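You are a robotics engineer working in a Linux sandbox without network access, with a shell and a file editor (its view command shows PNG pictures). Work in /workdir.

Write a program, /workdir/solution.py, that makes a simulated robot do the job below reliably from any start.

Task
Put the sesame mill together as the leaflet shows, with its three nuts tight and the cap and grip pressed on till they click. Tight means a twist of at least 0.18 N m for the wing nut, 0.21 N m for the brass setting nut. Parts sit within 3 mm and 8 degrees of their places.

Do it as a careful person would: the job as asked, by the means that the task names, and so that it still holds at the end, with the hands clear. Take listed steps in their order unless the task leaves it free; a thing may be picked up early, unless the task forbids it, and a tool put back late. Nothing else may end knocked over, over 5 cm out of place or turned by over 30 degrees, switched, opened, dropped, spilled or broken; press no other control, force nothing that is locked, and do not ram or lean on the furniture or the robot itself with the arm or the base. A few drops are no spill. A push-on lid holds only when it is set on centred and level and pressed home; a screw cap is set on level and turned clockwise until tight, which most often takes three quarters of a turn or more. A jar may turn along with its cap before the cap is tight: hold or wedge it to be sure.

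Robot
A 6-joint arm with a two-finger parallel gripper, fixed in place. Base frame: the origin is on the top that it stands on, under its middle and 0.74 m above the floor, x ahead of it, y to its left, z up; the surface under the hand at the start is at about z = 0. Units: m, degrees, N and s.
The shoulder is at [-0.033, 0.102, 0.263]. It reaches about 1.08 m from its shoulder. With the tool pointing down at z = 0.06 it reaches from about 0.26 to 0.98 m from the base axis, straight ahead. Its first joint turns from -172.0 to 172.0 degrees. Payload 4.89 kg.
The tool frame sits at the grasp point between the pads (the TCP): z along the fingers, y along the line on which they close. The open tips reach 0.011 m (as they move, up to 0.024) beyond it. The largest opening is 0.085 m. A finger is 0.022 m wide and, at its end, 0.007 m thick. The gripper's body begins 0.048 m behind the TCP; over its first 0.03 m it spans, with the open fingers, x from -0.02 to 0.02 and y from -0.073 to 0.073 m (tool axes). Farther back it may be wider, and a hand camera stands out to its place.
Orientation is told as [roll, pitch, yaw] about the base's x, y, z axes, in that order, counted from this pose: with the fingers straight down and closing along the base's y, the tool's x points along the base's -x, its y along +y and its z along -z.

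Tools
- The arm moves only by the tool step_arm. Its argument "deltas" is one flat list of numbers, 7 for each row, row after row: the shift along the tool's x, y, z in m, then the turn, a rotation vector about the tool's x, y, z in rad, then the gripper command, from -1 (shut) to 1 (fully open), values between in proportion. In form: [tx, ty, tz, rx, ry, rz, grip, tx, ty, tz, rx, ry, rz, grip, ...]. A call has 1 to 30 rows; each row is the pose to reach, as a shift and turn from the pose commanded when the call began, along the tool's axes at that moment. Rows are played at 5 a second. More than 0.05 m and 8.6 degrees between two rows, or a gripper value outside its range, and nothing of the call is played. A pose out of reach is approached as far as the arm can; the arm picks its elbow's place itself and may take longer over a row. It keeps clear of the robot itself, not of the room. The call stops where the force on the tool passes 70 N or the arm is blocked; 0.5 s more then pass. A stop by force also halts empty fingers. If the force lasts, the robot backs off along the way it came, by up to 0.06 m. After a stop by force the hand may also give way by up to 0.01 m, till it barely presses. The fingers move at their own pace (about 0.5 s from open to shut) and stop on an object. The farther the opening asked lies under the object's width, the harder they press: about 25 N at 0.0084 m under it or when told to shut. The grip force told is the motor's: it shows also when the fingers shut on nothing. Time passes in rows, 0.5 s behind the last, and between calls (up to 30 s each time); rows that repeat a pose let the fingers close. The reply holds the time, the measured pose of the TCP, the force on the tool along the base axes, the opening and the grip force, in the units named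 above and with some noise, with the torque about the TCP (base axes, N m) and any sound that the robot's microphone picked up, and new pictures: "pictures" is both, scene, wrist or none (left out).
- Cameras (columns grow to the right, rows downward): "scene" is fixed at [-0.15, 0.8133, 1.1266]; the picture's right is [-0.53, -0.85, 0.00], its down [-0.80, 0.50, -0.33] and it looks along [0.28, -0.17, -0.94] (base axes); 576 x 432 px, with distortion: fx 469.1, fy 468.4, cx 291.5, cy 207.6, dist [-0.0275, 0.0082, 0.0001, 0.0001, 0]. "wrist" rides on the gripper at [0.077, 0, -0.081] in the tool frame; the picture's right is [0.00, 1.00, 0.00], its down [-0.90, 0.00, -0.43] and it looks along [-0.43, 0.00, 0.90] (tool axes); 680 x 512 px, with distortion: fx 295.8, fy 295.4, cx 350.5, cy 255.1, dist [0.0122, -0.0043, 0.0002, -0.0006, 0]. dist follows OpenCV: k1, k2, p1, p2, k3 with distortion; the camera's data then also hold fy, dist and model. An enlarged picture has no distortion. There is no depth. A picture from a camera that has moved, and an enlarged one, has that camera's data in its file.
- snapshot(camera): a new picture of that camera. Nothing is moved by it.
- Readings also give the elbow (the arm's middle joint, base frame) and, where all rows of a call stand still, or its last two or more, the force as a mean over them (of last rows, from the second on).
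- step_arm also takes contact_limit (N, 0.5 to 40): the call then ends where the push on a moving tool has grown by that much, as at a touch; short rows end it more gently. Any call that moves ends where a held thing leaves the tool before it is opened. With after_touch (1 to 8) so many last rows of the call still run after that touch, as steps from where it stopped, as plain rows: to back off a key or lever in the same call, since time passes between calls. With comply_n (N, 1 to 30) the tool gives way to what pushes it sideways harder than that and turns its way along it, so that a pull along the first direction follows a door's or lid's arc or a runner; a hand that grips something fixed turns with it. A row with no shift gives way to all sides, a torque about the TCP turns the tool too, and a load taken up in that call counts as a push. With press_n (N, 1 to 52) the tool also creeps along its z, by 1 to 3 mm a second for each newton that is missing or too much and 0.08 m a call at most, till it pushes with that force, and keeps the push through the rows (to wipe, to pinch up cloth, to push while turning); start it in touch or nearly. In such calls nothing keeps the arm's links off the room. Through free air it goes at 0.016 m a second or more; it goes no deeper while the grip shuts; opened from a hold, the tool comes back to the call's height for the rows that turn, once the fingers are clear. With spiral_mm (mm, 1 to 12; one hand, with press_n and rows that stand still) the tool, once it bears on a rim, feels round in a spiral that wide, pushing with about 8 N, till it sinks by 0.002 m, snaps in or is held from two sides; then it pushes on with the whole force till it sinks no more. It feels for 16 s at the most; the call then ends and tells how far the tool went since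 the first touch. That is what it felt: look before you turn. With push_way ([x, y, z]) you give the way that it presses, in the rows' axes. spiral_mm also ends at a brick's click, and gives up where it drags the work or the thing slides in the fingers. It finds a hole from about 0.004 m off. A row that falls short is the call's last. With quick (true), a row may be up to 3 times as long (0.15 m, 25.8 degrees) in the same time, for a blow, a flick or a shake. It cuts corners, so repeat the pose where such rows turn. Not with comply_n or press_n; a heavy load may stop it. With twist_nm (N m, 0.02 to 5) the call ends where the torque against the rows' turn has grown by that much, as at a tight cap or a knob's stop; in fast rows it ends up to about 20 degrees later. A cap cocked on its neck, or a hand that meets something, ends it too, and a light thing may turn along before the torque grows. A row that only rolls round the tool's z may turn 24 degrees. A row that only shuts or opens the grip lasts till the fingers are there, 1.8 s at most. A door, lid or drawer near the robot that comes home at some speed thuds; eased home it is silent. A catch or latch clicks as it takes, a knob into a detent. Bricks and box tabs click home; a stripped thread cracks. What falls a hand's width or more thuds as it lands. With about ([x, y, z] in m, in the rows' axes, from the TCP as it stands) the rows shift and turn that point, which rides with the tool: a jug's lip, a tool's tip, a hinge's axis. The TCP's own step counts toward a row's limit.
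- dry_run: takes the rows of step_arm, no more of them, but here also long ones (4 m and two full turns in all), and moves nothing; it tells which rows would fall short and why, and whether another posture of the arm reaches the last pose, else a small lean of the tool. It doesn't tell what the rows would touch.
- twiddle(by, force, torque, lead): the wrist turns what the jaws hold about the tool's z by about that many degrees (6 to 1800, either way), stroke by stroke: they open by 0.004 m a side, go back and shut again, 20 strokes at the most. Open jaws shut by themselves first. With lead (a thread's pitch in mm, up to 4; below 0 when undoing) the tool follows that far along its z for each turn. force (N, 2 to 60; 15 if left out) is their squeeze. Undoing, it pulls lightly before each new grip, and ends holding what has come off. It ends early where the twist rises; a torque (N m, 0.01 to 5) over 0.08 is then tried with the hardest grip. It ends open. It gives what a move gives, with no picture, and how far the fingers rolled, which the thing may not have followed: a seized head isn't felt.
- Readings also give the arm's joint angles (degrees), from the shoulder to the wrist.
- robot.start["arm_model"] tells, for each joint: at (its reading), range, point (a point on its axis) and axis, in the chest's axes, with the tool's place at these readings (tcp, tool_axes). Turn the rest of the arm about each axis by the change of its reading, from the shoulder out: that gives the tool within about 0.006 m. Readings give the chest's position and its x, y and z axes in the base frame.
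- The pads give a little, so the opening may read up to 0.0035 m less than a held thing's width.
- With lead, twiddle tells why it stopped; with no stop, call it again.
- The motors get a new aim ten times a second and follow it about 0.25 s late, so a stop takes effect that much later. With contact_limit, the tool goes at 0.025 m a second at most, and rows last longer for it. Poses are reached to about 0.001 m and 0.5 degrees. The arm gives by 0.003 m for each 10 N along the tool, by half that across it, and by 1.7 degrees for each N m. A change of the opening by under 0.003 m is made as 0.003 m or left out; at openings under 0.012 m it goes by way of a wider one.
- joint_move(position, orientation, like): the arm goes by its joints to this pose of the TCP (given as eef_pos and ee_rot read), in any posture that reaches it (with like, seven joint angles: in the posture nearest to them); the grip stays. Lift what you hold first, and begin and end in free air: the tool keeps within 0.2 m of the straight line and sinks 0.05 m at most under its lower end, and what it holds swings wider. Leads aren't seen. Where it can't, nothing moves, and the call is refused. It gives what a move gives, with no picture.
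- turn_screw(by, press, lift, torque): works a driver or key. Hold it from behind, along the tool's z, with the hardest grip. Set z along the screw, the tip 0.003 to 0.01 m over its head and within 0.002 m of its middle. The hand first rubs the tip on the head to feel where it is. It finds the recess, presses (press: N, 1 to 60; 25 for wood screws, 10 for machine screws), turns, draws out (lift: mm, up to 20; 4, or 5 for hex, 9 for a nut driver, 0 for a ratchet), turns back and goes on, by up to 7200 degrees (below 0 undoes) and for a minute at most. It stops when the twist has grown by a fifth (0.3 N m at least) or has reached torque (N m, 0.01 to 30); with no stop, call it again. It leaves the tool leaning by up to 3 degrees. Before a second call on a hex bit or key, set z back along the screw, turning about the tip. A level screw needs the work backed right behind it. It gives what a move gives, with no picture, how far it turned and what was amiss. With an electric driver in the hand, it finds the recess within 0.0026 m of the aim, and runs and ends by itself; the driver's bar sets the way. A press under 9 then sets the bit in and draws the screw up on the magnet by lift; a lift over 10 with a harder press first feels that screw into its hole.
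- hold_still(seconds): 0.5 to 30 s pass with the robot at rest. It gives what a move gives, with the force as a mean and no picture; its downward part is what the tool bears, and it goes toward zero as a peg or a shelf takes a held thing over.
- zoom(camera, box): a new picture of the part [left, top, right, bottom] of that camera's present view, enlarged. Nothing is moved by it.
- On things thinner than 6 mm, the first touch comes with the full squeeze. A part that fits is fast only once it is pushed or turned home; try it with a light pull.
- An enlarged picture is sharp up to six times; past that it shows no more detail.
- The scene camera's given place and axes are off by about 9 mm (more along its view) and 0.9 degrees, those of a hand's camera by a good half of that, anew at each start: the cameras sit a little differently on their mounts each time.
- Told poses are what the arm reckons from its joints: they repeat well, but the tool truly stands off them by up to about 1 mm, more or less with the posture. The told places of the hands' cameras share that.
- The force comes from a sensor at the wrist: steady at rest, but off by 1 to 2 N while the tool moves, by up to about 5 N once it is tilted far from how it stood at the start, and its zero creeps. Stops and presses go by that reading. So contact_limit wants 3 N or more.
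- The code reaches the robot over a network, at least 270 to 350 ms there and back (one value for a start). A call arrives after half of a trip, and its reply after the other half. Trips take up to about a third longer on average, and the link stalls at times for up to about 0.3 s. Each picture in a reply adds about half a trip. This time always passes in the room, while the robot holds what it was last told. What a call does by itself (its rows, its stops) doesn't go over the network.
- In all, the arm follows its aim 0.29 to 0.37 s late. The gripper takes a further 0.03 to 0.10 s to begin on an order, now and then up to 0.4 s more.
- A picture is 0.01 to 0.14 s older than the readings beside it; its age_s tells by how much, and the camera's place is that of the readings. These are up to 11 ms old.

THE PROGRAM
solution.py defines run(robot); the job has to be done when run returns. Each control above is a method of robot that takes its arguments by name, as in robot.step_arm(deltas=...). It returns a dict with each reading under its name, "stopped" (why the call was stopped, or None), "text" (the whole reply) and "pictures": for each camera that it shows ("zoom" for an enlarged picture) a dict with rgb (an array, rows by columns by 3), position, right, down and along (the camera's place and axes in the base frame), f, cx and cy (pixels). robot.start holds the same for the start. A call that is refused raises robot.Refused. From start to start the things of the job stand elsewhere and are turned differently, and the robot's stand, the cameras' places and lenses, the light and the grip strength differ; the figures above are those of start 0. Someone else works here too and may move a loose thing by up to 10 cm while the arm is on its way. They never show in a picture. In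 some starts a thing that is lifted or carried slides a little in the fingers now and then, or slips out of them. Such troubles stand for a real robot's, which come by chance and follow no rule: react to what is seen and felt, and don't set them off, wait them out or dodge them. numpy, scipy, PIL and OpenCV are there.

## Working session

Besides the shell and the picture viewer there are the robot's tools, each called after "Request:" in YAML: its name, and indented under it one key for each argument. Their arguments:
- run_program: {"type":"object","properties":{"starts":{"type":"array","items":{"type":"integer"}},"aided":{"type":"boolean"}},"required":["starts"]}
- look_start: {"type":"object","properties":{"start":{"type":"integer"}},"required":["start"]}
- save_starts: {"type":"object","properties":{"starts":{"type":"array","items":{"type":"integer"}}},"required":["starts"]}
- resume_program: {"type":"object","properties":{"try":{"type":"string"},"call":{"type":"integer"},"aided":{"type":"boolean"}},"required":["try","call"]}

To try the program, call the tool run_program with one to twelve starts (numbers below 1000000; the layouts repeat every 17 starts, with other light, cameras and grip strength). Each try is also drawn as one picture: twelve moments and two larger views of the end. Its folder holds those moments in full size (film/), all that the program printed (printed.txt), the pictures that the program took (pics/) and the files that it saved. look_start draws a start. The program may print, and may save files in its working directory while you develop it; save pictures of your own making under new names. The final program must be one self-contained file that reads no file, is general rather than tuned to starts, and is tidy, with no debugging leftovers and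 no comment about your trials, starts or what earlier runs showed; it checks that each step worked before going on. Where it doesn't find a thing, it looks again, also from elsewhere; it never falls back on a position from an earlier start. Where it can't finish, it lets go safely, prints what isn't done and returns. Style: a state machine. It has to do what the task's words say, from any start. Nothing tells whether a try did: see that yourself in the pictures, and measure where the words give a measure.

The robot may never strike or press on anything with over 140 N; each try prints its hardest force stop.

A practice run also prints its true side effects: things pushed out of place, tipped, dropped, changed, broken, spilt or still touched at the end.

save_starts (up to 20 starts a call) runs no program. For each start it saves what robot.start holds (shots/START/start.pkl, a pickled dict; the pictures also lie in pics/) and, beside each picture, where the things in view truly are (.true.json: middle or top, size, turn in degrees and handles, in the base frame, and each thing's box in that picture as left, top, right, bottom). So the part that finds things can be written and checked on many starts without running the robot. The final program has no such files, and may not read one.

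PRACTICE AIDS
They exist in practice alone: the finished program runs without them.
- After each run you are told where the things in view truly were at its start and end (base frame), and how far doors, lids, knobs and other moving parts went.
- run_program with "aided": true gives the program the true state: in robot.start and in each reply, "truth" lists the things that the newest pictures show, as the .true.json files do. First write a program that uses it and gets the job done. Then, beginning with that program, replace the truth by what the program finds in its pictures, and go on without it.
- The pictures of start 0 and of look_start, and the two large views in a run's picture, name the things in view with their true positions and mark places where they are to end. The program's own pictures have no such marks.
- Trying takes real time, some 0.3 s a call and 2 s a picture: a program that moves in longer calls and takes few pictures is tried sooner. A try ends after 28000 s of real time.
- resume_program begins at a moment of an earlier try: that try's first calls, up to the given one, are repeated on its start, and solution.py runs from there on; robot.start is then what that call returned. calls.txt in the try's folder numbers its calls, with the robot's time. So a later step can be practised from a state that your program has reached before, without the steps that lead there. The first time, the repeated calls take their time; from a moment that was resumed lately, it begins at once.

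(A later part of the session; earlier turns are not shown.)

```bash
cd /workdir && cat src/a_geom.py src/b_vision.py
```

```text
"""Puts the sesame mill together as its leaflet shows.

Lengths are in mm and angles in degrees. A pose is a 4 x 4 matrix in the robot's base frame.
"""
from functools import cached_property, lru_cache
from typing import NamedTuple

import cv2
import numpy as np
from scipy.optimize import least_squares
from scipy.spatial.distance import cdist
from scipy.spatial.transform import Rotation

# ---------------------------------------------------------------- poses

UP = np.array([0.0, 0.0, 1.0])
FINGERS_DOWN = np.diag([-1.0, 1.0, -1.0, 1.0])


def shift(x=0.0, y=0.0, z=0.0):
    pose = np.eye(4)
    pose[:3, 3] = x, y, z
    return pose


def turn(x=0.0, y=0.0, z=0.0):
    """The pose turned by this rotation vector."""
    pose = np.eye(4)
    pose[:3, :3] = cv2.Rodrigues(np.radians([x, y, z], dtype=float))[0]
    return pose


def upright(x, y, z=0.0, yaw=0.0):
    return shift(x, y, z) @ turn(z=yaw)


def inverse(pose):
    back = np.eye(4)
    back[:3, :3] = pose[:3, :3].T
    back[:3, 3] = -pose[:3, :3].T @ pose[:3, 3]
    return back


def carry(pose, points):
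    return np.asarray(points, float) @ pose[:3, :3].T + pose[:3, 3]


def turn_vector(pose):
    return np.degrees(Rotation.from_matrix(pose[:3, :3]).as_rotvec())


def yaw_of(pose):
    return np.degrees(np.arctan2(pose[1, 0], pose[0, 0]))


def tilt_of(pose):
    return np.degrees(np.arccos(np.clip(pose[2, 2], -1, 1)))


def wrap(angle, period=360.0):
    return (angle + period / 2) % period - period / 2


def heading(angle):
    return np.array([np.cos(np.radians(angle)), np.sin(np.radians(angle)), 0.0])


def bearing(vector):
    return np.degrees(np.arctan2(vector[1], vector[0]))


def length(vector):
    return np.linalg.norm(vector, axis=-1)


def apart(one, other):
    """Level distance between two poses."""
    return length(one[:2, 3] - other[:2, 3])


# ---------------------------------------------------------------- shapes

def oblong(x0, x1, y0, y1):
    return [(x0, y0), (x1, y0), (x1, y1), (x0, y1)]


def hexagon(across_flats):
    return [tuple(heading(30 + 60 * k)[:2] * across_flats / np.sqrt(3)) for k in range(6)]


class Shape:
    """A thing's solid, and the edges that show in a picture of it, in its own frame (z up from its foot).

    period is the turn about z after which it looks the same; 0 for a round thing.
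    """

    def __init__(self, pitch, period=0):
        self.pitch, self.period = pitch, period
        self.points, self.tangents = np.zeros((0, 3)), np.zeros((0, 3))
        self.lathes, self.blocks, self.walls = [], [], []

    def _add(self, points, tangents):
        self.points, self.tangents = np.vstack([self.points, points]), np.vstack([self.tangents, tangents])
        return self

    def ring(self, radius, z, at=(0, 0), span=(0, 360)):
        count = max(int(np.radians(span[1] - span[0]) * radius / self.pitch), int((span[1] - span[0]) / 30), 2)
        angle = np.radians(span[0] + (np.arange(count) + 0.5) * (span[1] - span[0]) / count)
        cos, sin = np.cos(angle), np.sin(angle)
        return self._add(np.c_[at[0] + radius * cos, at[1] + radius * sin, z + 0 * cos], np.c_[-sin, cos, 0 * cos])

    def line(self, start, end):
        start, span = np.array(start, float), np.subtract(end, start)
        count = max(round(length(span) / self.pitch), 2)
        along = (np.arange(count)[:, None] + 0.5) / count
        return self._add(start + span * along, np.tile(span / length(span), (count, 1)))

    def outline(self, corners, z):
        for start, end in zip(corners, corners[1:] + corners[:1]):
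            self.line((*start, z), (*end, z))
        return self

    def lathe(self, profile, at=(0, 0), bore=0.0, silhouette=True):
        """A turned solid; profile lists (radius, z) from the foot up, bore is a radius or such a list."""
        radii, heights = np.array(profile, float).T
        bores = np.array([(bore, 0)] if np.isscalar(bore) else bore, float).T
        self.lathes.append((np.array(at, float), radii, heights, bores))
        for (r0, z0), (r1, z1) in zip(profile, profile[1:]):
            if silhouette and z1 - z0 > 1:
                count = max(round((z1 - z0) / self.pitch), 2)
                for part in (np.arange(count) + 0.5) / count:
                    self.walls.append((*at, r0 + (r1 - r0) * part, z0 + (z1 - z0) * part, (r1 - r0) / (z1 - z0)))
        return self

    def block(self, x0, x1, y0, y1, z0, z1):
        self.blocks.append((np.array([x0 + x1, y0 + y1, z0 + z1]) / 2, np.abs([x1 - x0, y1 - y0, z1 - z0]) / 2))
        return self

    def contains(self, points, skin=0.0):
        """Which points lie in the solid, at least skin under its surface."""
        inside = np.zeros(points.shape[:-1], bool)
        z = points[..., 2]
        for at, radii, heights, bores in self.lathes:
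            radius = np.hypot(points[..., 0] - at[0], points[..., 1] - at[1])
            bore = np.interp(z, bores[1], bores[0])
            inside |= ((z > heights[0] + skin) & (z < heights[-1] - skin)
                       & (radius < np.interp(z, heights, radii) - skin) & ((radius > bore + skin) | (bore == 0)))
        for middle, half in self.blocks:
            inside |= (np.abs(points - middle) < half - skin).all(-1)
        return inside

    def edges(self, eye):
        """Points and directions of the fixed edges, and of the round walls' outlines as seen from eye."""
        if not self.walls:
            return self.points, self.tangents
        x, y, radius, z, slope = np.array(self.walls).T
        cos = (radius + slope * (eye[2] - z)) / np.maximum(np.hypot(eye[0] - x, eye[1] - y), 1e-6)
        shown = np.abs(cos) < 0.95
        points, tangents = [self.points], [self.tangents]
        for side in (-1, 1):
            angle = np.arctan2(eye[1] - y, eye[0] - x) + side * np.arccos(np.clip(cos, -1, 1))
            points.append(np.c_[x + radius * np.cos(angle), y + radius * np.sin(angle), z][shown])
            tangents.append(np.c_[slope * np.cos(angle), slope * np.sin(angle), np.ones_like(z)][shown])
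        return np.vstack(points), np.vstack(tangents)

    @cached_property
    def bounds(self):
        corners = [middle + side * half for middle, half in self.blocks for side in (-1, 1)]
        for at, radii, heights, _ in self.lathes:
            corners += [(*(at - radii.max()), heights[0]), (*(at + radii.max()), heights[-1])]
        return np.min(corners, 0), np.max(corners, 0)

    @cached_property
    def cloud(self):
        """Points all over the surface, for measuring clearances."""
        points = []
        for at, radii, heights, _ in self.lathes:
            for z in np.linspace(heights[0], heights[-1], int((heights[-1] - heights[0]) / 6) + 2):
                radius = np.interp(z, heights, radii)
                angles = np.linspace(0, 360, max(int(1.3 * radius), 8), endpoint=False)
                points += [heading(angle) * radius + (*at, z) for angle in angles]
        for middle, half in self.blocks:
            axes = [np.linspace(-size, size, int(size / 3) + 2) for size in half]
            grid = np.stack(np.meshgrid(*axes), -1).reshape(-1, 3)
            points += list(grid[(np.abs(grid) > half - 1e-6).any(1)] + middle)
        return np.array(points)

    @cached_property
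    def body(self):
        """Points inside the upper part of the solid, where its colour shows."""
        axes = [np.linspace(low, high, 19) for low, high in zip(*self.bounds)]
        grid = np.stack(np.meshgrid(*axes), -1).reshape(-1, 3)
        grid = grid[self.contains(grid, 1.0)]
        return grid[grid[:, 2] >= np.quantile(grid[:, 2], 0.6)]

    def distance(self, points):
        """Least distance from the points to the blocks of this shape; below 0 inside one."""
        least = np.inf
        for middle, half in self.blocks:
            out = np.abs(points - middle) - half
            least = np.min(length(np.maximum(out, 0)) + np.minimum(out.max(1), 0), initial=least)
        return least


# The mill's frame lies on the table under the axle; the drawer goes in along +x.
PLATE_TOP, DECK_TOP, STUD_TOP, AXLE_TOP = 8.0, 54.0, 90.0, 168.5
DECK_SIDE, STUD_OFFSET, CRANK_THROW = 82.0, 64.0, 72.0


def mill_shape():
    shape = Shape(3.0, 360)
    shape.block(-49.5, 58, -66, 66, 46, DECK_TOP).block(-33.5, 42, -DECK_SIDE, DECK_SIDE, 46, DECK_TOP)
    shape.block(-124, 64, -60, 60, 0, PLATE_TOP)
    shape.lathe([(4, DECK_TOP), (4, AXLE_TOP)], silhouette=False).ring(3.1, AXLE_TOP)
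    shape.line((-49.3, -64, 53.6), (-49.3, 64, 53.6)).line((57.8, -64, 53.6), (57.8, 64, 53.6))
    shape.line((-123.8, -58, 7.7), (-123.8, 58, 7.7))
    for side in (-1, 1):
        shape.block(-48, 56, 27 * side, 42 * side, PLATE_TOP, 46)
        for x in (-33.5, 42):
            shape.lathe([(16, 46), (16, DECK_TOP)], at=(x, 66 * side), silhouette=False)
        shape.lathe([(3, DECK_TOP), (3, STUD_TOP)], at=(0, STUD_OFFSET * side), silhouette=False)
        shape.ring(4.75, 53.4, at=(0, 19 * side)).ring(2.2, STUD_TOP, at=(0, STUD_OFFSET * side))
        shape.line((-32, 81.9 * side, 53.6), (40, 81.9 * side, 53.6))
        shape.line((-118, 59.8 * side, 7.7), (-55, 59.8 * side, 7.7))
    return shape


def ring_shape(radius, bore, height, pitch=1.2):
    shape = Shape(pitch).lathe([(radius, 0), (radius, height)], bore=bore)
    return shape.ring(radius - 0.2, height - 0.1).ring(bore + 0.5, height - 0.2).ring(radius - 0.1, 0.1)


def drawer_shape():
    """Its frame lies under the middle of the box, with the handle toward -x."""
    shape = Shape(2.5, 360).block(-48, 48, -26, 26, 0, 4).block(-72, -48, -7, 7, 10, 31)
    for side in (-1, 1):
        shape.block(-48, 48, 22 * side, 26 * side, 0, 34).block(44 * side, 48 * side, -26, 26, 0, 34)
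        shape.line((-45, 25.6 * side, 33.4), (45, 25.6 * side, 33.4))
        shape.line((-41, 22.2 * side, 33.4), (41, 22.2 * side, 33.4))
        shape.line((47.6 * side, -23, 33.4), (47.6 * side, 23, 33.4))
        shape.line((44.2 * side, -19, 33.4), (44.2 * side, 19, 33.4))
        shape.line((-70, 6.7 * side, 30.5), (-50, 6.7 * side, 30.5))
        shape.line((-46, 25.8 * side, 0.3), (46, 25.8 * side, 0.3))
    return shape.line((-71.6, -5, 30.5), (-71.6, 5, 30.5))


def disc_shape():
    """Its flats face along y."""
    shape = Shape(1.8, 180).lathe([(25, 0), (25, 11.8)], bore=8.7, silhouette=False).ring(8.9, 11.8)
    for side in (-1, 1):
        shape.block(20 * side, 26 * side, -10, 10, 0, 11.8)
        shape.ring(27.8, 11.8, span=(90 + 90 * side - 60, 90 + 90 * side + 60))
        shape.line((-12, 24.9 * side, 11.8), (12, 24.9 * side, 11.8))
        for angle in (54, 126):
            shape.line(heading(angle) * 11 * side + 11.8 * UP, heading(angle) * 26 * side + 11.8 * UP)
    return shape


def runner_shape():
    """Two flats of its hexagon face along x."""
    shape = Shape(1.6, 60).lathe([(28, 0), (28, 12)]).lathe([(10, 12), (10, 54)])
    shape.lathe([(7, 54), (7, 67)], bore=4.4, silhouette=False)
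    shape.ring(27.8, 11.9).ring(9.8, 53.9).ring(4.7, 66.9).outline(hexagon(13.7), 66.9)
    for k in range(6):
        shape.ring(3.7, 11.9, at=heading(60 * k)[:2] * 15)
    return shape


def housing_shape():
    """Its ears lie along x."""
    shape = Shape(2.5, 180).lathe([(35, 0), (35, 31)], bore=[(30, 26), (18, 26.1)])
    shape.lathe([(22, 31), (22, 44)], bore=18).ring(21.8, 43.9).ring(18.2, 43.9).ring(34.8, 30.8)
    for side in (-1, 1):
        shape.block(35 * side, 75 * side, -11, 11, 0, 8).ring(3.8, 7.8, at=(STUD_OFFSET * side, 0))
        shape.line((74.8 * side, -5, 7.8), (74.8 * side, 5, 7.8))
        for edge in (-10.8, 10.8):
            shape.line((37 * side, edge, 7.8), (68 * side, edge, 7.8))
    return shape


def wing_nut_shape():
    """Its wings lie along x."""
    shape = Shape(0.9, 180).lathe([(7, 0), (7, 11)], bore=3.3).ring(6.8, 11).ring(3.9, 11)
    for side in (-1, 1):
        shape.block(6 * side, 12 * side, -1.7, 1.7, 3, 11).block(11 * side, 17 * side, -1.7, 1.7, 9, 19)
        shape.outline(oblong(11.4 * side, 16.2 * side, -1.5, 1.5), 19)
        for edge in (-1.6, 1.6):
            shape.line((7.2 * side, edge, 11.6), (11.2 * side, edge, 18.6))
    return shape


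def hopper_shape():
    shape = Shape(3.0).lathe([(25.5, 0), (25.5, 12), (45, 32)], bore=[(22.7, 12), (42, 32)], silhouette=False)
    return shape.ring(45, 32).ring(42, 32).ring(22.7, 12)


def crank_shape():
    """Its frame lies under the hub, with the arm along +x."""
    end = (CRANK_THROW, 0)
    shape = Shape(1.6, 360).lathe([(14, 0), (14, 12)], bore=8).block(13, 63, -7, 7, 2, 10)
    shape.lathe([(10.5, 0), (10.5, 12)], at=end).lathe([(3.8, 12), (3.8, 24)], at=end, silhouette=False)
    shape.ring(13.8, 11.9).ring(10.3, 11.9, at=end).outline(hexagon(15.3), 11.9)
    return shape.line((15, -6.6, 9.6), (61, -6.6, 9.6)).line((15, 6.6, 9.6), (61, 6.6, 9.6))


def cap_shape():
    return Shape(1.0).lathe([(8, 0), (8, 10), (7.2, 13.5), (4, 16)]).ring(4, 16).ring(7.9, 10).ring(7.9, 0.1)


def grip_shape():
    shape = Shape(1.5).lathe([(10.5, 0), (10.5, 13), (13.4, 23), (13.4, 28), (9.6, 35)])
    return shape.ring(9.6, 35).ring(13.4, 25).ring(10.4, 0.1)


def setting_nut_shape():
    shape = Shape(1.8).lathe([(9, 0), (9, 4)], silhouette=False).lathe([(15.9, 4), (15.9, 14)], bore=4.4)
    return shape.ring(15.7, 13.9).ring(4.9, 13.8).ring(15.8, 4.1)


MILL = mill_shape()
SHAPES = {
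    'drawer': drawer_shape(), 'bush': ring_shape(8, 4.3, 13), 'disc': disc_shape(), 'runner': runner_shape(),
    'housing': housing_shape(), 'spacer': ring_shape(8, 3.3, 12), 'wing nut': wing_nut_shape(),
    'hopper': hopper_shape(), 'crank': crank_shape(), 'collar': ring_shape(11, 4.4, 8),
    'nut': setting_nut_shape(), 'cap': cap_shape(), 'grip': grip_shape()}


def tip_reach(gap):
    """How far the fingertips stand beyond the TCP at this opening."""
    return np.sqrt(57.15 ** 2 - (gap / 2 - 6) ** 2) - 32.85


@lru_cache(maxsize=64)
def hand_shape(gap, whole=True):
    """The fingers at this opening in the tool frame; whole adds the body, the camera and the wrist."""
    shape, tip, half = Shape(3.0), tip_reach(gap), gap / 2
    for side in (-1, 1):
        shape.block(-11, 11, half * side, (half + 7.5) * side, tip - 38, tip)
        shape.block(-11, 11, half * side, (half + 14) * side, tip - 38, tip - 12)
        shape.block(-19, 19, half * side, (half + 31) * side, tip - 62, tip - 36)
        shape.block(-19, 19, 8 * side, (48 + gap / 3.4) * side, -52, -38)
        shape.block(-20, 20, 0, (62.5 + gap / 8.1) * side, -100, -48)
    if whole:
        shape.block(-38, 38, -38, 38, -150, -78).block(-62, 60, -22, 22, -150, -100)
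        shape.block(55, 100, -24, 24, -125, -80).block(-55, 55, -55, 55, -300, -150)
    return shape

# ---------------------------------------------------------------- seeing

CAMERA_MOUNT = shift(76.9, 0, -81.8) @ turn(y=-25.47) @ turn(z=90)
CAMERA_SIZE, CAMERA_CENTRE, CAMERA_FOCAL = np.array([680, 512]), np.array([350.5, 255.1]), 295.8


# Tints are log(red / green) and log(blue / green), counted from those of the table.
TINTS = {'table': (0, 0), 'wood': (0.065, -0.13), 'brass': (-0.03, -0.42), 'grey': (-0.18, 0.26), 'red': (0.72, 0.19),
         'blue': (-0.5, 0.67), 'orange': (0.4, -0.45), 'green': (-0.7, 0.1)}


def colour_of(tints):
    """The name of the nearest colour, for each of the tints."""
    return np.array(list(TINTS))[length(np.asarray(tints)[..., None, :] - list(TINTS.values())).argmin(-1)]


def camera_pose(picture):
    pose = shift(*np.multiply(picture['position'], 1000))
    axes = np.array([picture['right'], picture['down'], picture['along']], float).T
    pose[:3, :3] = Rotation.from_matrix(axes).as_matrix()
    return pose


class View:
    """A picture from the hand's camera, with the pose of the tool and the opening at that moment."""

    def __init__(self, picture, tool_position, gap, mount):
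        self.rgb, self.gap, self.mount = picture['rgb'], gap, mount
        self.focal, self.centre = picture['f'], np.array([picture['cx'], picture['cy']])
        self.tool = camera_pose(picture) @ inverse(CAMERA_MOUNT)
        self.tool[:3, 3] = tool_position
        self.size = np.array(self.rgb.shape[1::-1])
        self.image = cv2.GaussianBlur(np.log(self.rgb.astype(np.float32) + 20), (0, 0), 0.8)
        self._fields = {}

    @property
    def camera(self):
        return self.tool @ self.mount

    @cached_property
    def clear(self):
        """1 where the picture is not covered by the fingers."""
        clear = np.ones(self.rgb.shape[:2], np.float32)
        signs = np.array([(x, y, z) for x in (-1, 1) for y in (-1, 1) for z in (-1, 1)])
        for middle, half in hand_shape(self.gap, whole=False).blocks:
            corners = self.project(carry(self.tool, middle + signs * (half + 1.5))).clip(-5000, 5000)
            cv2.fillConvexPoly(clear, cv2.convexHull(corners.astype(np.int32)), 0.0)
        return clear

    def project(self, points, mount=None):
        local = carry(inverse(self.tool @ (self.mount if mount is None else mount)), points)
        return local[..., :2] / np.maximum(local[..., 2:], 1.0) * self.focal + self.centre

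    def scale(self, point):
        """Pixels to the mm at this point."""
        return self.focal / max(carry(inverse(self.camera), point)[2], 20.0)

    def frames(self, pixels, border=3):
        return ((pixels > border) & (pixels < self.size - 1 - border)).all(-1)

    def hidden(self, points, solids):
        """Which points lie out of the picture, or behind the fingers or one of the (shape, pose) solids."""
        rays = self.camera[:3, 3] - points
        steps = np.r_[np.arange(1, 12), np.arange(12, 40, 2), np.arange(40, 260, 4)]
        steps = np.minimum(steps[None, :], 0.9 * length(rays)[:, None])
        samples = points[:, None] + (rays / length(rays)[:, None])[:, None] * steps[..., None]
        hidden = ~self.frames(self.project(points))
        for shape, pose in [(hand_shape(self.gap, whole=False), self.tool), *solids]:
            local = carry(inverse(pose), samples)
            low, high = shape.bounds
            near = ((local > low) & (local < high)).all(-1)
            inside = np.zeros_like(near)
            inside[near] = shape.contains(local[near], 0.45)
            hidden |= inside.any(1)
        return hidden

    def edges(self, shape, pose, solids=()):
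        """The shape's edge points that show here (own frame), and their unit normals in the picture."""
        points, tangents = shape.edges(carry(inverse(pose), self.camera[:3, 3]))
        shown = ~self.hidden(carry(pose, points), [(shape, pose), *solids])
        points, tangents = points[shown], tangents[shown]
        along = self.project(carry(pose, points + 0.1 * tangents)) - self.project(carry(pose, points))
        return points, along[:, ::-1] * (-1, 1) / (length(along)[:, None] + 1e-9)

    def field(self, blur):
        blur = round(max(blur, 0.5) * 2) / 2
        if blur not in self._fields:
            self._fields[blur] = edge_field(self.image, blur)
        return self._fields[blur]

    def nearest_edges(self, pixels, normals, reach):
        """For each pixel the best edge within reach along its normal: how far off it is, and its strength."""
        offsets = np.arange(-np.ceil(reach) - 1.5, np.ceil(reach) + 1.6, 0.5)
        along = normals[:, ::-1] * (-1, 1)
        grid = (pixels[:, None, None] + normals[:, None, None] * offsets[None, :, None, None]
                + along[:, None, None] * np.array([-1.5, 0, 1.5])[None, None, :, None])
        grid = grid.reshape(len(pixels), -1, 2).astype(np.float32)
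        values = cv2.remap(self.image, grid[..., 0], grid[..., 1], cv2.INTER_CUBIC, borderMode=cv2.BORDER_REPLICATE)
        values = values.reshape(len(pixels), len(offsets), 3, 3).mean(2)
        slope = length(values[:, 2:] - values[:, :-2])
        before, here, after, offsets = slope[:, :-2], slope[:, 1:-1], slope[:, 2:], offsets[2:-2]
        peaks = np.where((here >= before) & (here > after), here, 0)
        best = np.argmax(np.sqrt(peaks) * np.exp(-0.8 * (offsets / reach) ** 2), 1)
        rows = np.arange(len(pixels))
        a, b, c = before[rows, best], here[rows, best], after[rows, best]
        return offsets[best] + np.clip(0.25 * (a - c) / np.minimum(a - 2 * b + c, -1e-9), -0.5, 0.5), peaks[rows, best]

    def tints(self, points):
        """The tints at these points; not a number where the picture doesn't show them or is burnt out."""
        pixels = self.project(points)
        x, y = np.moveaxis(np.round(pixels).astype(int).clip(0, self.size - 1), -1, 0)
        logs = np.log(self.rgb[y, x] + 8.0)
        shown = self.frames(pixels) & (self.clear[y, x] > 0) & (self.rgb[y, x].max(-1) < 252)
        return np.where(shown[..., None], logs[..., ::2] - logs[..., 1:2], np.nan)


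def median_tint(views, points):
    tints = np.vstack([view.tints(points) for view in views])
    tints = tints[~np.isnan(tints[:, 0])]
    return np.median(tints, 0) if len(tints) > 8 else None


def edge_field(image, blur):
    """For each pixel, how surely an edge runs there, times the cosine and sine of twice its normal's angle."""
    dx = cv2.Sobel(image, cv2.CV_32F, 1, 0, scale=1 / 8)
    dy = cv2.Sobel(image, cv2.CV_32F, 0, 1, scale=1 / 8)
    xx, yy, xy = (np.einsum('ijk,ijk->ij', a, b) for a, b in ((dx, dx), (dy, dy), (dx, dy)))
    field = np.dstack([xx - yy, 2 * xy]) / (xx + yy + 0.05 ** 2)[..., None]
    return cv2.GaussianBlur(field, (0, 0), blur)


def doubled(normals):
    return np.c_[normals[:, 0] ** 2 - normals[:, 1] ** 2, 2 * normals[:, 0] * normals[:, 1]]


def scan(views, shape, pose, reach, turns=(0,), solids=(), axes=None):
    """The pose whose edges match best on a grid of shifts along two axes (level ones if left out) and of turns."""
    axes = np.eye(3)[:2] if axes is None else np.array(axes)
    step = max(reach / 16, 0.4)
    grid = np.arange(-reach, reach + step / 2, step)
    shifts = np.stack(np.meshgrid(grid, grid), -1).reshape(-1, 2) @ axes
    best, best_score = pose, -np.inf
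    for angle in turns:
        turned, total, count = pose @ turn(z=angle), np.zeros(len(shifts)), 0
        for view in views:
            points, normals = view.edges(shape, turned, solids)
            pixels = view.project(carry(turned, points)[None] + shifts[:, None]).astype(np.float32)
            if len(points):
                field = view.field(0.6 * step * view.scale(pose[:3, 3]))
                found = cv2.remap(field, pixels[..., 0], pixels[..., 1], cv2.INTER_LINEAR)
                total, count = total + np.einsum('ijk,jk->i', found, doubled(normals)), count + len(points)
        if total.max() / max(count, 30) > best_score:
            best, best_score = shift(*shifts[total.argmax()]) @ turned, total.max() / max(count, 30)
    return best


def edge_score(view, shape, pose, solids):
    """How well the shape's edges match the picture in this pose."""
    points, normals = view.edges(shape, pose, solids)
    x, y = np.round(view.project(carry(pose, points))).astype(int).T
    return np.sum(view.field(0.4 * view.scale(pose[:3, 3]))[y, x] * doubled(normals)) / max(len(points), 30)


def refine(views, shape, model, leeway, reaches=(1.5, 0.8, 0.5), solids=()):
    """Fits a model's numbers to the shape's edges, and tells the share of edge points that then lie on an edge.

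    model(numbers) gives the shape's pose and the camera's mount (None: as it is); the numbers start at 0
    and are expected to stay within their leeway.
    """
    numbers, leeway, share = np.zeros(len(leeway)), np.array(leeway, float), 0.0
    for reach in reaches:
        pose, mount = model(numbers)
        pairs, expected = [], 0
        for view in views:
            points, normals = view.edges(shape, pose, solids)
            if len(points):
                pixels, scale = view.project(carry(pose, points), mount), view.scale(pose[:3, 3])
                offsets, strength = view.nearest_edges(pixels, normals, max(reach * scale, 1.5))
                good, spread = strength > 0.025, max(reach * scale / 3, 0.5)
                targets = pixels + normals * offsets[:, None]
                pairs.append((view, points[good], targets[good], normals[good] / spread))
                expected += len(points)
        if sum(len(pair[1]) for pair in pairs) < 12:
            return numbers, 0.0

        def misses(trial):
            pose, mount = model(trial)
            return np.concatenate([((view.project(carry(pose, points), mount) - targets) * normals).sum(1)
                                   for view, points, targets, normals in pairs])

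        def residuals(trial):
            miss = misses(trial)
            return np.r_[np.sign(miss) * np.sqrt(np.log1p(miss ** 2)), trial / leeway]

        numbers = least_squares(residuals, numbers, max_nfev=12, xtol=1e-4, ftol=1e-4).x
        share = np.sum(np.abs(misses(numbers)) < 1.8) / expected
    return numbers, share


def fit_upright(views, shape, pose, reach=0.0, turns=(0,), solids=(), rise=0.01):
    """Where an upright thing stands near pose, and how well it matches there."""
    if reach:
        pose = scan(views, shape, pose, reach, turns, solids)

    def model(n):
        return shift(*n[:3]) @ pose @ turn(z=n[3]), None

    numbers, share = refine(views, shape, model, (3, 3, rise, 10 if shape.period else 0.01), solids=solids)
    return model(numbers)[0], share


class Plan:
    """Pictures laid onto level planes, on a grid in the frame of origin, to search for a shape's level edges."""

    def __init__(self, views, origin, x_range, y_range, cell=1.0):
        self.views, self.origin, self.cell = views, origin, cell
        self.xs, self.ys = np.arange(*x_range, cell), np.arange(*y_range, cell)
        self._layers = {}

    def outside(self, solids):
        """The cells that lie under none of the (shape, pose) solids."""
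        covered = np.zeros((len(self.ys), len(self.xs)), np.uint8)
        for shape, pose in solids:
            cells = (carry(inverse(self.origin) @ pose, shape.cloud)[:, :2] - (self.xs[0], self.ys[0])) / self.cell
            for x, y in np.unique(np.round(cells).astype(int), axis=0):
                cv2.circle(covered, (int(x), int(y)), 2, 1, -1)
        covered = cv2.morphologyEx(covered, cv2.MORPH_CLOSE, np.ones((9, 9)))
        outlines, _ = cv2.findContours(covered, cv2.RETR_EXTERNAL, cv2.CHAIN_APPROX_SIMPLE)
        return cv2.drawContours(covered, outlines, -1, 1, -1) == 0

    def warp(self, view, image, z):
        lens = np.array([[view.focal, 0, view.centre[0]], [0, view.focal, view.centre[1]], [0, 0, 1]])
        grid = np.array([[self.cell, 0, self.xs[0]], [0, self.cell, self.ys[0]], [0, 0, z], [0, 0, 1]])
        mapping = lens @ (inverse(view.camera) @ self.origin)[:3] @ grid
        return cv2.warpPerspective(image, mapping, (len(self.xs), len(self.ys)),
                                   flags=cv2.INTER_LINEAR | cv2.WARP_INVERSE_MAP)

    def layer(self, z):
        """The edge field at this height, as a mean over the pictures that show each cell."""
        if z not in self._layers:
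            total, count = 0.0, 0.0
            for view in self.views:
                shown = cv2.erode(self.warp(view, view.clear, z), np.ones((5, 5))) > 0.99
                total = total + edge_field(self.warp(view, view.image, z), 0.7) * shown[..., None]
                count = count + shown
            self._layers[z] = total / np.maximum(count, 1)[..., None].astype(np.float32)
        return self._layers[z]

    def matches(self, shape, count, mask=None):
        """The poses where the shape's level edges match best, among the cells of mask, each with its score."""
        level = (np.abs(shape.tangents[:, 2]) < 0.01) & (shape.points[:, 2] > 2)
        middle = np.mean(shape.bounds, 0) * (1, 1, 0)
        points, tangents = shape.points[level] - middle, shape.tangents[level]
        radius = length(points[:, :2]).max()
        pool = int(np.clip(radius / self.cell / 14, 1, 8))
        cell, heights = self.cell * pool, np.round(points[:, 2])
        half, steps = int(radius / cell) + 2, int(np.ceil(np.radians(shape.period) * radius / (1.5 * cell))) or 1
        layers = {z: np.pad(cv2.blur(self.layer(z), (pool | 1, pool | 1))[::pool, ::pool] * (pool | 1) ** 0.6,
                            ((half, half), (half, half), (0, 0))).transpose(2, 0, 1).copy() for z in set(heights)}
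        xs, ys = self.xs[::pool], self.ys[::pool]
        best, best_yaw = np.full((len(ys), len(xs)), -1.0, np.float32), np.zeros((len(ys), len(xs)))
        for yaw in np.arange(steps) * shape.period / steps:
            cells = np.round(carry(turn(z=yaw), points)[:, :2] / cell).astype(int) + half
            score = np.zeros_like(best)
            for (x, y), z, weights in zip(cells, heights, -doubled(carry(turn(z=yaw), tangents)) / len(points)):
                for layer, weight in zip(layers[z], weights):
                    cv2.scaleAdd(layer[y:y + len(ys), x:x + len(xs)], weight, score, score)
            best_yaw[score > best] = yaw
            best = np.maximum(best, score)
        if mask is not None:
            best[~mask[::pool, ::pool]] = -1
        found = []
        while len(found) < count and best.max() > 0.03:
            y, x = np.unravel_index(best.argmax(), best.shape)
            found.append((self.origin @ upright(xs[x], ys[y], 0, best_yaw[y, x]) @ shift(*-middle), float(best[y, x])))
            cv2.circle(best, (int(x), int(y)), int(max(10, radius / 3) / cell), -1.0, -1)
        return found
```

```bash
cd /workdir && cat src/c_arm.py src/d_scene.py
```

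```text
# ---------------------------------------------------------------- moving

FIRST_AXIS, SHOULDER_HEIGHT, WRIST_OFFSET = np.array([60.0, 0, 0]), 263.0, 133.7
UPPER_ARM, FOREARM, WRIST_LINK, WRIST_TO_TCP, ARM_RADIUS = 425.0, 392.0, 100.0, 242.0, 60.0
FULL_OPENING, ROLL_LIMIT, TRAVEL_HEIGHT = 85.0, 168.0, 250.0


class Setback(Exception):
    """A step did not go as it should."""


def posture(tool):
    """For a pose of the tool: the first joint, the last joint, and the way from the shoulder to the wrist."""
    wrist = tool[:3, 3] - WRIST_TO_TCP * tool[:3, 2] - FIRST_AXIS
    first = bearing(wrist) - np.degrees(np.arcsin(min(WRIST_OFFSET / length(wrist[:2]), 1)))
    across = heading(first + 90)
    outward = np.cross(tool[:3, 2], across)
    outward /= length(outward) + 1e-9
    roll = np.degrees(np.arctan2(tool[:3, 1] @ outward, -tool[:3, 0] @ outward))
    return first, roll, wrist - WRIST_LINK * outward - WRIST_OFFSET * across - SHOULDER_HEIGHT * UP


def upper_arm_rise(way):
    """The upper arm's angle over the level, for this way from the shoulder to the wrist."""
    stretch = length(way)
    bend = (UPPER_ARM ** 2 + stretch ** 2 - FOREARM ** 2) / (2 * UPPER_ARM * stretch)
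    return np.arcsin(way[2] / stretch) + np.arccos(np.clip(bend, -1, 1))


def reach_error(tool):
    """0 where the arm has room for this pose; 1 where it is too far out, -1 where it is too near the robot."""
    first, _, way = posture(tool)
    if length(way) > UPPER_ARM + FOREARM - 12:
        return 1
    return -1 if way @ heading(first) < 0 or length(way) < 163 or np.degrees(upper_arm_rise(way)) > 103 else 0


def forearm(tool):
    """Points along the middle of the forearm and the wrist's housings, for this pose of the tool."""
    first, _, way = posture(tool)
    shoulder, rise, across = FIRST_AXIS + SHOULDER_HEIGHT * UP, upper_arm_rise(way), heading(first + 90)
    elbow, end = shoulder + UPPER_ARM * (np.cos(rise) * heading(first) + np.sin(rise) * UP), shoulder + way
    bend, wrist = end + WRIST_OFFSET * across, carry(tool, (0, 0, -WRIST_TO_TCP))
    return np.vstack([np.linspace(elbow, end, 14), np.linspace(end - 30 * across, bend, 6), np.linspace(bend, wrist, 4)])


def reachable(tool):
    return reach_error(tool) == 0 and abs(posture(tool)[1]) < ROLL_LIMIT


def within_reach(tool):
    """The pose, moved toward or away from the robot until the arm has room to spare."""
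    outward = heading(bearing(tool[:3, 3] - FIRST_AXIS))
    for _ in range(60):
        error = reach_error(shift(*(10 * outward)) @ tool) + reach_error(shift(*(-10 * outward)) @ tool)
        if not error:
            break
        tool = shift(*(-5 * np.sign(error) * outward)) @ tool
    return tool


def hand_at(position, yaw, lean=0.0, toward=0.0):
    """The tool with its fingers down, or leaning so that they point toward that bearing."""
    return shift(*position) @ turn(*(heading(toward - 90) * lean)) @ turn(z=yaw) @ FINGERS_DOWN


class Arm:
    """The robot's controls, with the commanded pose kept track of."""

    def __init__(self, robot):
        self.robot, self.mount, self.clicks = robot, CAMERA_MOUNT, 0
        self._read(robot.start)
        self.aim, self.opening, self.exact = self.pose, self.gap, False

    def _read(self, reply):
        self.reply, self.stopped = reply, reply['stopped']
        self.pose = shift(*np.multiply(reply['eef_pos'], 1000))
        self.pose[:3, :3] = Rotation.from_euler('xyz', reply['ee_rot'], degrees=True).as_matrix()
        self.pose = self.pose @ FINGERS_DOWN
        self.gap = reply['finger_gap'] * 1000
        self.force, self.twist = np.array(reply['contact_force']), -self.pose[:3, 2] @ reply['torque']
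        self.clicks += sum(line.startswith('heard') and ('snap' in line or 'click' in line)
                           for line in reply['text'].splitlines())

    def _deltas(self, poses, openings):
        deltas = []
        for pose, opening in zip(poses, openings):
            step = inverse(self.aim) @ pose
            deltas += [*step[:3, 3] / 1000, *np.radians(turn_vector(step)),
                       np.clip(2 * opening / FULL_OPENING - 1, -1, 1)]
        return [float(value) for value in deltas]

    def play(self, poses, openings=None, **options):
        """One call through these poses; tells whether it ran to its end."""
        openings = [self.opening] * len(poses) if openings is None else openings
        self._read(self.robot.step_arm(deltas=self._deltas(poses, openings), **options))
        self.opening = openings[-1]
        fell_short = 'out of reach' in self.reply['text']
        if fell_short or 'press_n' in options:
            self.aim = self.pose
        else:
            self.aim = poses[-1] if self.stopped is None else self._nearest([self.aim, *poses])
        ended = self.stopped is None and not fell_short
        self.exact &= ended and 'press_n' not in options
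        return ended

    def _nearest(self, poses):
        """The place on the way through these poses that the tool has got to."""
        way = [start @ shift(*(part * step[:3, 3])) @ turn(*(part * turn_vector(step)))
               for start, step in ((start, inverse(start) @ end) for start, end in zip(poses, poses[1:]))
               for part in np.linspace(0, 1, 25)]
        return min(way, key=lambda pose: np.sum(((pose - self.pose) * (57, 57, 57, 1)) ** 2))

    def route(self, start, goal, step):
        """Poses on the straight way to goal; the wrist rolls the way round that its joint allows."""
        swing = np.cross(start[:3, 2], goal[:3, 2])
        swing *= np.degrees(np.arctan2(length(swing), start[:3, 2] @ goal[:3, 2])) / (length(swing) + 1e-12)
        (first0, roll0, _), (first1, roll1, _) = posture(start), posture(goal)
        expected = roll1 - roll0 - wrap(first1 - first0)
        roll = expected + wrap(yaw_of(inverse(turn(*swing) @ start) @ goal) - expected)
        way = goal[:3, 3] - start[:3, 3]
        only_rolls = length(way) < 0.01 and length(swing) < 0.01
        turning = np.hypot(roll, length(swing)) / (20 if only_rolls else 8)
        count = int(np.ceil(max(length(way) / step, turning, 1)))
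        origin = shift(*-start[:3, 3]) @ start
        return [shift(*(start[:3, 3] + way * part)) @ turn(*(swing * part)) @ origin @ turn(z=roll * part)
                for part in np.arange(1, count + 1) / count]

    def move(self, *goals, opening=None, step=45.0, rest=0, **options):
        """Goes through the goals on straight lines; tells whether it got there."""
        poses, start = [], self.aim
        for goal in goals:
            poses, start = poses + self.route(start, goal, step), goal
        poses += [start] * rest
        if opening is not None:
            self.opening = opening
        calls = -(-len(poses) // 30)
        size = -(-len(poses) // calls)
        return all(self.play(poses[first:first + size], **options) for first in range(0, len(poses), size))

    def go(self, *goals, **options):
        """A move through free air."""
        if not self.move(*goals, **options):
            raise Setback('the arm was stopped on its way: ' + str(self.stopped or 'out of reach'))

    def can_go(self, *goals):
        """Asks the robot whether it can follow the straight lines through these goals."""
        poses, start = [], self.aim
        for goal in goals:
            way = self.route(start, goal, 45.0)
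            poses, start = poses + way[:0:-8][::-1] + way[:len(way) == 1], goal
        return 'fall short' not in self.robot.dry_run(deltas=self._deltas(poses, [self.opening] * len(poses)))['text']

    def sync(self):
        """In free air: makes the commanded pose exactly known again after a stop."""
        if not self.exact:
            angles = Rotation.from_matrix((self.aim @ FINGERS_DOWN)[:3, :3]).as_euler('xyz', degrees=True)
            self._read(self.robot.joint_move(position=(self.aim[:3, 3] / 1000).tolist(), orientation=angles.tolist(),
                                             like=self.reply['joint angles']))
            self.exact = self.stopped is None

    def land(self, goal):
        """Comes to rest at goal; the joints stick in short moves, so a miss is mended by a new run-up."""
        self.go(goal, rest=2)
        for attempt in range(3):
            if apart(self.pose, goal) < 0.5:
                return
            aside = shift(*(heading(bearing(goal[:3, 3] - FIRST_AXIS) + 60 + 120 * attempt) * 7 + 3 * UP)) @ goal
            self.go(aside, aside, goal, rest=3)

    def wait(self, seconds=0.5):
        self._read(self.robot.hold_still(seconds=seconds))

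    def set_opening(self, opening):
        self.play([self.aim] * 2, [opening] * 2)

    def look(self, point=None, radius=None):
        """A picture of what lies within radius of point; of the camera's whole field if they are left out."""
        low, high = np.zeros(2), CAMERA_SIZE
        if point is not None:
            local = carry(inverse(self.pose @ self.mount), point)
            depth = max(local[2], 30.0)
            half = np.minimum(max(CAMERA_FOCAL * radius / depth, 43) * CAMERA_SIZE / CAMERA_SIZE[1], CAMERA_SIZE / 2)
            middle = np.clip(local[:2] / depth * CAMERA_FOCAL + CAMERA_CENTRE, half, CAMERA_SIZE - half)
            low, high = middle - half, middle + half
        reply = self.robot.zoom(camera='wrist', box=[int(value) for value in (*low, *high)])
        return View(reply['pictures']['zoom'], self.pose[:3, 3], self.gap, self.mount)


# ---------------------------------------------------------------- the bench

def green_spots(rgb, camera, focal, centre):
    """Where on the table the large green patches of a picture lie, the largest first."""
    red, green, blue = cv2.split(cv2.GaussianBlur(rgb, (0, 0), 1).astype(np.float32) + 4)
    mask = ((green > 1.3 * red) & (green > 1.03 * blue)).astype(np.uint8)
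    _, _, stats, middles = cv2.connectedComponentsWithStats(cv2.morphologyEx(mask, cv2.MORPH_OPEN, np.ones((3, 3))))
    spots = []
    for area, middle in sorted(zip(stats[1:, cv2.CC_STAT_AREA], map(tuple, middles[1:])), reverse=True):
        ray = camera[:3, :3] @ (*((middle - centre) / focal), 1)
        depth = (35 - camera[2, 3]) / min(ray[2], -1e-3)
        spot = camera[:3, 3] + depth * ray
        if area * (depth / focal) ** 2 > 2500 and 250 < length(spot[:2]) < 1000:
            spots.append(spot)
    return spots


def calibrate(views, mill):
    """The mill's pose and the camera's true mount, from pictures of the mill at different turns of the wrist."""
    marks = np.array([(x, y, DECK_TOP) for x in (-45, 55) for y in (-80, 80)])
    pixels = [view.project(carry(fit_upright([view], MILL, mill, 24, (-3, 0, 3), rise=5)[0], marks)) for view in views]
    leeway = np.array([20, 20, 0.02, 5, 6, 6, 6, 1, 1, 1])

    def model(n):
        return shift(*n[:3]) @ mill @ turn(z=n[3]), CAMERA_MOUNT @ shift(*n[4:7]) @ turn(*n[7:])

    def residuals(n):
        pose, mount = model(n)
        return np.r_[np.ravel([view.project(carry(pose, marks), mount) - seen for view, seen in zip(views, pixels)]),
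                     n / leeway]

    rough = least_squares(residuals, np.zeros(10), loss='soft_l1', f_scale=2).x
    for view in views:
        view.mount = model(rough)[1]
    numbers, share = refine(views, MILL, lambda n: model(rough + n), leeway, (2.5, 1.5, 0.8, 0.6))
    return *model(rough + numbers), share


def leaflet_shape():
    """A board that leans back; its frame lies at the middle of its front edge."""
    shape = Shape(3.0)
    for z in range(0, 265, 15):
        shape.block(z / 2, 193, -210, 210, z, z + 15)
    return shape


LEAFLET = leaflet_shape()


def find_leaflet(view, mill, table_tint):
    """Where the leaflet stands behind the mill: the place with paper within its outline and wood round it."""
    rim = [(y, 8) for y in range(-195, 196, 15)] + [(y, z) for y in (-202, 202) for z in range(15, 90, 10)]
    within = np.array([(0.6 * z, y, z) for y, z in rim])
    without = np.array([(-8, y, 0) if z == 8 else (0.6 * z, y * 1.1, z) for y, z in rim])
    shifts = np.stack(np.meshgrid(np.arange(70, 300, 6), np.arange(-240, 240, 8), 0), -1).reshape(-1, 1, 3)

    def paper(points, yaw):
        tints = view.tints(carry(mill, carry(turn(z=yaw), points) + shifts)) - table_tint
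        return np.nan_to_num(np.clip((tints[..., 1] - tints[..., 0]) / 0.22 - 1, -1, 1)).sum(1)

    yaws = np.arange(-20, 21, 2)
    scores = np.array([paper(within, yaw) - paper(without, yaw) for yaw in yaws])
    turned, shifted = np.unravel_index(scores.argmax(), scores.shape)
    return mill @ upright(*shifts[shifted, 0], yaws[turned])


class Bench:
    """What is known of where things are, and the looking that finds it out."""

    def __init__(self, arm, parts):
        self.arm, self.parts = arm, parts
        self.mill = self.leaflet = self.table_tint = None

    def solids(self, but=None):
        return [(MILL, self.mill)] + [(part.shape, part.pose) for part in self.parts
                                      if part is not but and part.pose is not None]

    def cloud(self, but=None):
        """Points on all that the hand must not touch."""
        slope = [(z / 2 - 6, y, z) for y in range(-220, 221, 10) for z in range(0, 271, 10)]
        return np.vstack([carry(self.leaflet, slope)] + [carry(pose, shape.cloud) for shape, pose in self.solids(but)])

    def way_out(self, part):
        """The level shift that takes a part clear of the deck's overhang."""
        x, y, _ = carry(inverse(self.mill) @ part.pose, part.shape.cloud).T
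        under = np.max(DECK_SIDE + 6 - np.abs(y[np.abs(x - 4) < 59]), initial=0.0)
        return self.mill[:3, 1] * np.sign(y.mean()) * (under if under < 40 else 0.0)

    def confirm(self, part):
        """Measures a loose part from near by; tells whether it stands about where it was."""
        view = self.arm.look(part.middle(), part.radius + 12)
        turns = (-4, 0, 4) if part.shape.period else (0,)
        pose, share = fit_upright([view], part.shape, part.pose, 6, turns, self.solids(but=part))
        DEBUG('confirm', part, view, part.pose, pose, (pose - part.pose)[:3, 3], share)
        if share > part.least_share:
            part.pose = pose
        return share > part.least_share

    def rise(self, height=TRAVEL_HEIGHT):
        """The commanded pose, raised to this height if it is lower."""
        return within_reach(shift(z=max(height - self.arm.aim[2, 3], 0)) @ self.arm.aim)

    def look_down(self, point, yaw, height, radius=None):
        """A picture of a place on the table from high above it, or from as near there as the arm gets."""
        stand = within_reach(hand_at((*point[:2], height), yaw))
        while abs(posture(stand)[1]) > ROLL_LIMIT - 10:
            stand = stand @ turn(z=20)
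        self.arm.go(self.rise(), stand, opening=FULL_OPENING, rest=2)
        return self.arm.look(None if radius is None else point, radius)

    def mill_guesses(self):
        """Places where the mill may be: what the fixed camera shows first, then all round the robot."""
        picture = self.arm.robot.snapshot(camera='scene')['pictures']['scene']
        yield from green_spots(picture['rgb'], camera_pose(picture), picture['f'],
                               np.array([picture['cx'], picture['cy']]))[:3]
        for angle in (0, 35, -35, 70, -70):
            self.arm.go(self.rise(380))
            view = self.look_down(heading(bearing(self.arm.pose[:3, 3]) + angle) * 550, 0, 380)
            yield from green_spots(view.rgb, view.camera, view.focal, view.centre)[:2]

    def find_mill(self):
        for guess in self.mill_guesses():
            self.arm.go(self.rise(340))
            view = self.look_down(guess, bearing(guess) - 60, 340, 230)
            plan = Plan([view], shift(*guess[:2]), (-260, 260), (-260, 260), 2.0)
            for pose, _ in plan.matches(MILL, 2):
                pose, share = fit_upright([view], MILL, pose, 6, (-2, 0, 2), rise=8)
                if share > 0.5 and self.measure_mill(shift(z=-pose[2, 3]) @ pose):
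                    return
        raise Setback('the mill is not to be seen')

    def measure_mill(self, mill):
        middle, views = carry(mill, (-15, 0, 60)), []
        above = carry(mill, (0, 0, 235))
        straight = posture(hand_at(above, 0))[0]
        offsets = {150: (0, 0, 0), 90: (-50, 70, 0), 30: (-70, 0, 0), -30: (0, 0, -50), -90: (-50, -70, 0), -150: (0, 0, 0)}
        stands = [hand_at(above, straight + angle) @ shift(*offset) for angle, offset in offsets.items()]
        stands.append(hand_at(carry(mill, (-110, 0, 230)), yaw_of(mill), 25, yaw_of(mill)))
        for stand in stands:
            self.arm.go(stand, rest=3)
            views.append(self.arm.look(middle, 100))
        self.mill, self.arm.mount, share = calibrate(views, mill)
        return share > 0.6

    def survey(self, yaw=0.0):
        """Finds the leaflet and all loose parts, in pictures of the whole table round the mill."""
        places = [(-170, -310), (80, -310), (80, -105), (80, 105), (80, 310), (-170, 310), (-170, 105), (-170, -105)]
        yaw += yaw_of(self.mill)
        views = [self.look_down(carry(self.mill, (*place, 0)), yaw, 300, 175) for place in places]
        if self.leaflet is None:
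            table = np.stack(np.meshgrid(np.arange(-280, 90, 10), np.arange(-400, 400, 10), 0), -1).reshape(-1, 3)
            self.table_tint = median_tint(views, carry(self.mill, table))
            view = self.look_down(carry(self.mill, (130, 0, 0)), yaw, 380)
            self.leaflet = find_leaflet(view, self.mill, self.table_tint)
        loose = [part for part in self.parts if not part.mounted]
        for part in loose:
            part.pose = None
        self.locate(loose, Plan(views, self.mill, (-380, 300), (-520, 520)))

    def search(self, part, middle):
        """Looks for one part round a place on the table, from two sides."""
        part.pose = None
        yaw = posture(hand_at((*middle[:2], 300), 0))[0]
        views = [self.look_down(middle, yaw + side, 300, 175) for side in (-45, 45)]
        self.locate([part], Plan(views, shift(*middle[:2]), (-190, 190), (-190, 190)))

    def locate(self, wanted, plan):
        """Gives each wanted part, the large ones first, the free place where its edges and colour match best."""
        for part in sorted(wanted, key=lambda part: -part.radius):
            solids, found = self.solids(), []
            for pose, score in plan.matches(part.shape, 8, plan.outside([(LEAFLET, self.leaflet), *solids])):
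                middle = part.middle(pose)
                views = sorted(plan.views, key=lambda view: length(view.project(middle) - view.size / 2))[:3]
                views = [view for view in views if view.frames(view.project(middle))]
                tint = median_tint(views, carry(pose, part.shape.body)) if views else None
                if views and (tint is None or colour_of(tint - self.table_tint) == part.colour):
                    pose, share = fit_upright(views, part.shape, pose, part.radius / 10,
                                              (-2, 0, 2) if part.shape.period else (0,), solids)
                    found.append((share * score, share, pose))
            _, share, pose = max(found, key=lambda match: match[0], default=(0, 0, None))
            DEBUG_FOUND(part, found)
            if share > 0.55:
                part.pose = pose

    def face_mill(self, side):
        """Goes to where the camera sees the mill aslant from the front, this far to its left."""
        yaw = yaw_of(self.mill)
        stand = hand_at(carry(self.mill, (-110, side, 215)), yaw, 25, yaw)
        if apart(self.arm.aim, stand) > 1:
            self.arm.go(self.rise(215), stand, opening=FULL_OPENING, rest=3)

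    def off_seat(self, part, seat):
        """Measures how far a part in the mill is from its seat, along the way it goes in; None if it isn't there."""
        self.face_mill(part.seat[1, 3])
        way = -self.mill[:3, 0] if part.kind == 'drawer' else UP
        view = self.arm.look(part.middle(seat) + 6 * way, part.radius + 14)
        solids = self.solids(but=part)
        poses = [shift(*(way * off)) @ seat @ stance for stance in part.stances for off in np.arange(-1, 20, 0.7)]
        pose = max(poses, key=lambda pose: edge_score(view, part.shape, pose, solids))

        def model(n):
            return shift(*(n[:3] + way * n[3])) @ pose @ turn(z=n[4]), None

        numbers, share = refine([view], part.shape, model, (0.1, 0.1, 0.1, 1.0, 5 if part.shape.period else 0.01),
                                solids=solids)
        pose = model(numbers)[0]
        DEBUG('seated', part, view, seat, pose, np.r_[(pose - seat)[:3, 3], yaw_of(inverse(seat) @ pose)], share)
        if share < 0.36:
            return None
        part.pose = pose
        return (pose - seat)[:3, 3] @ way
```

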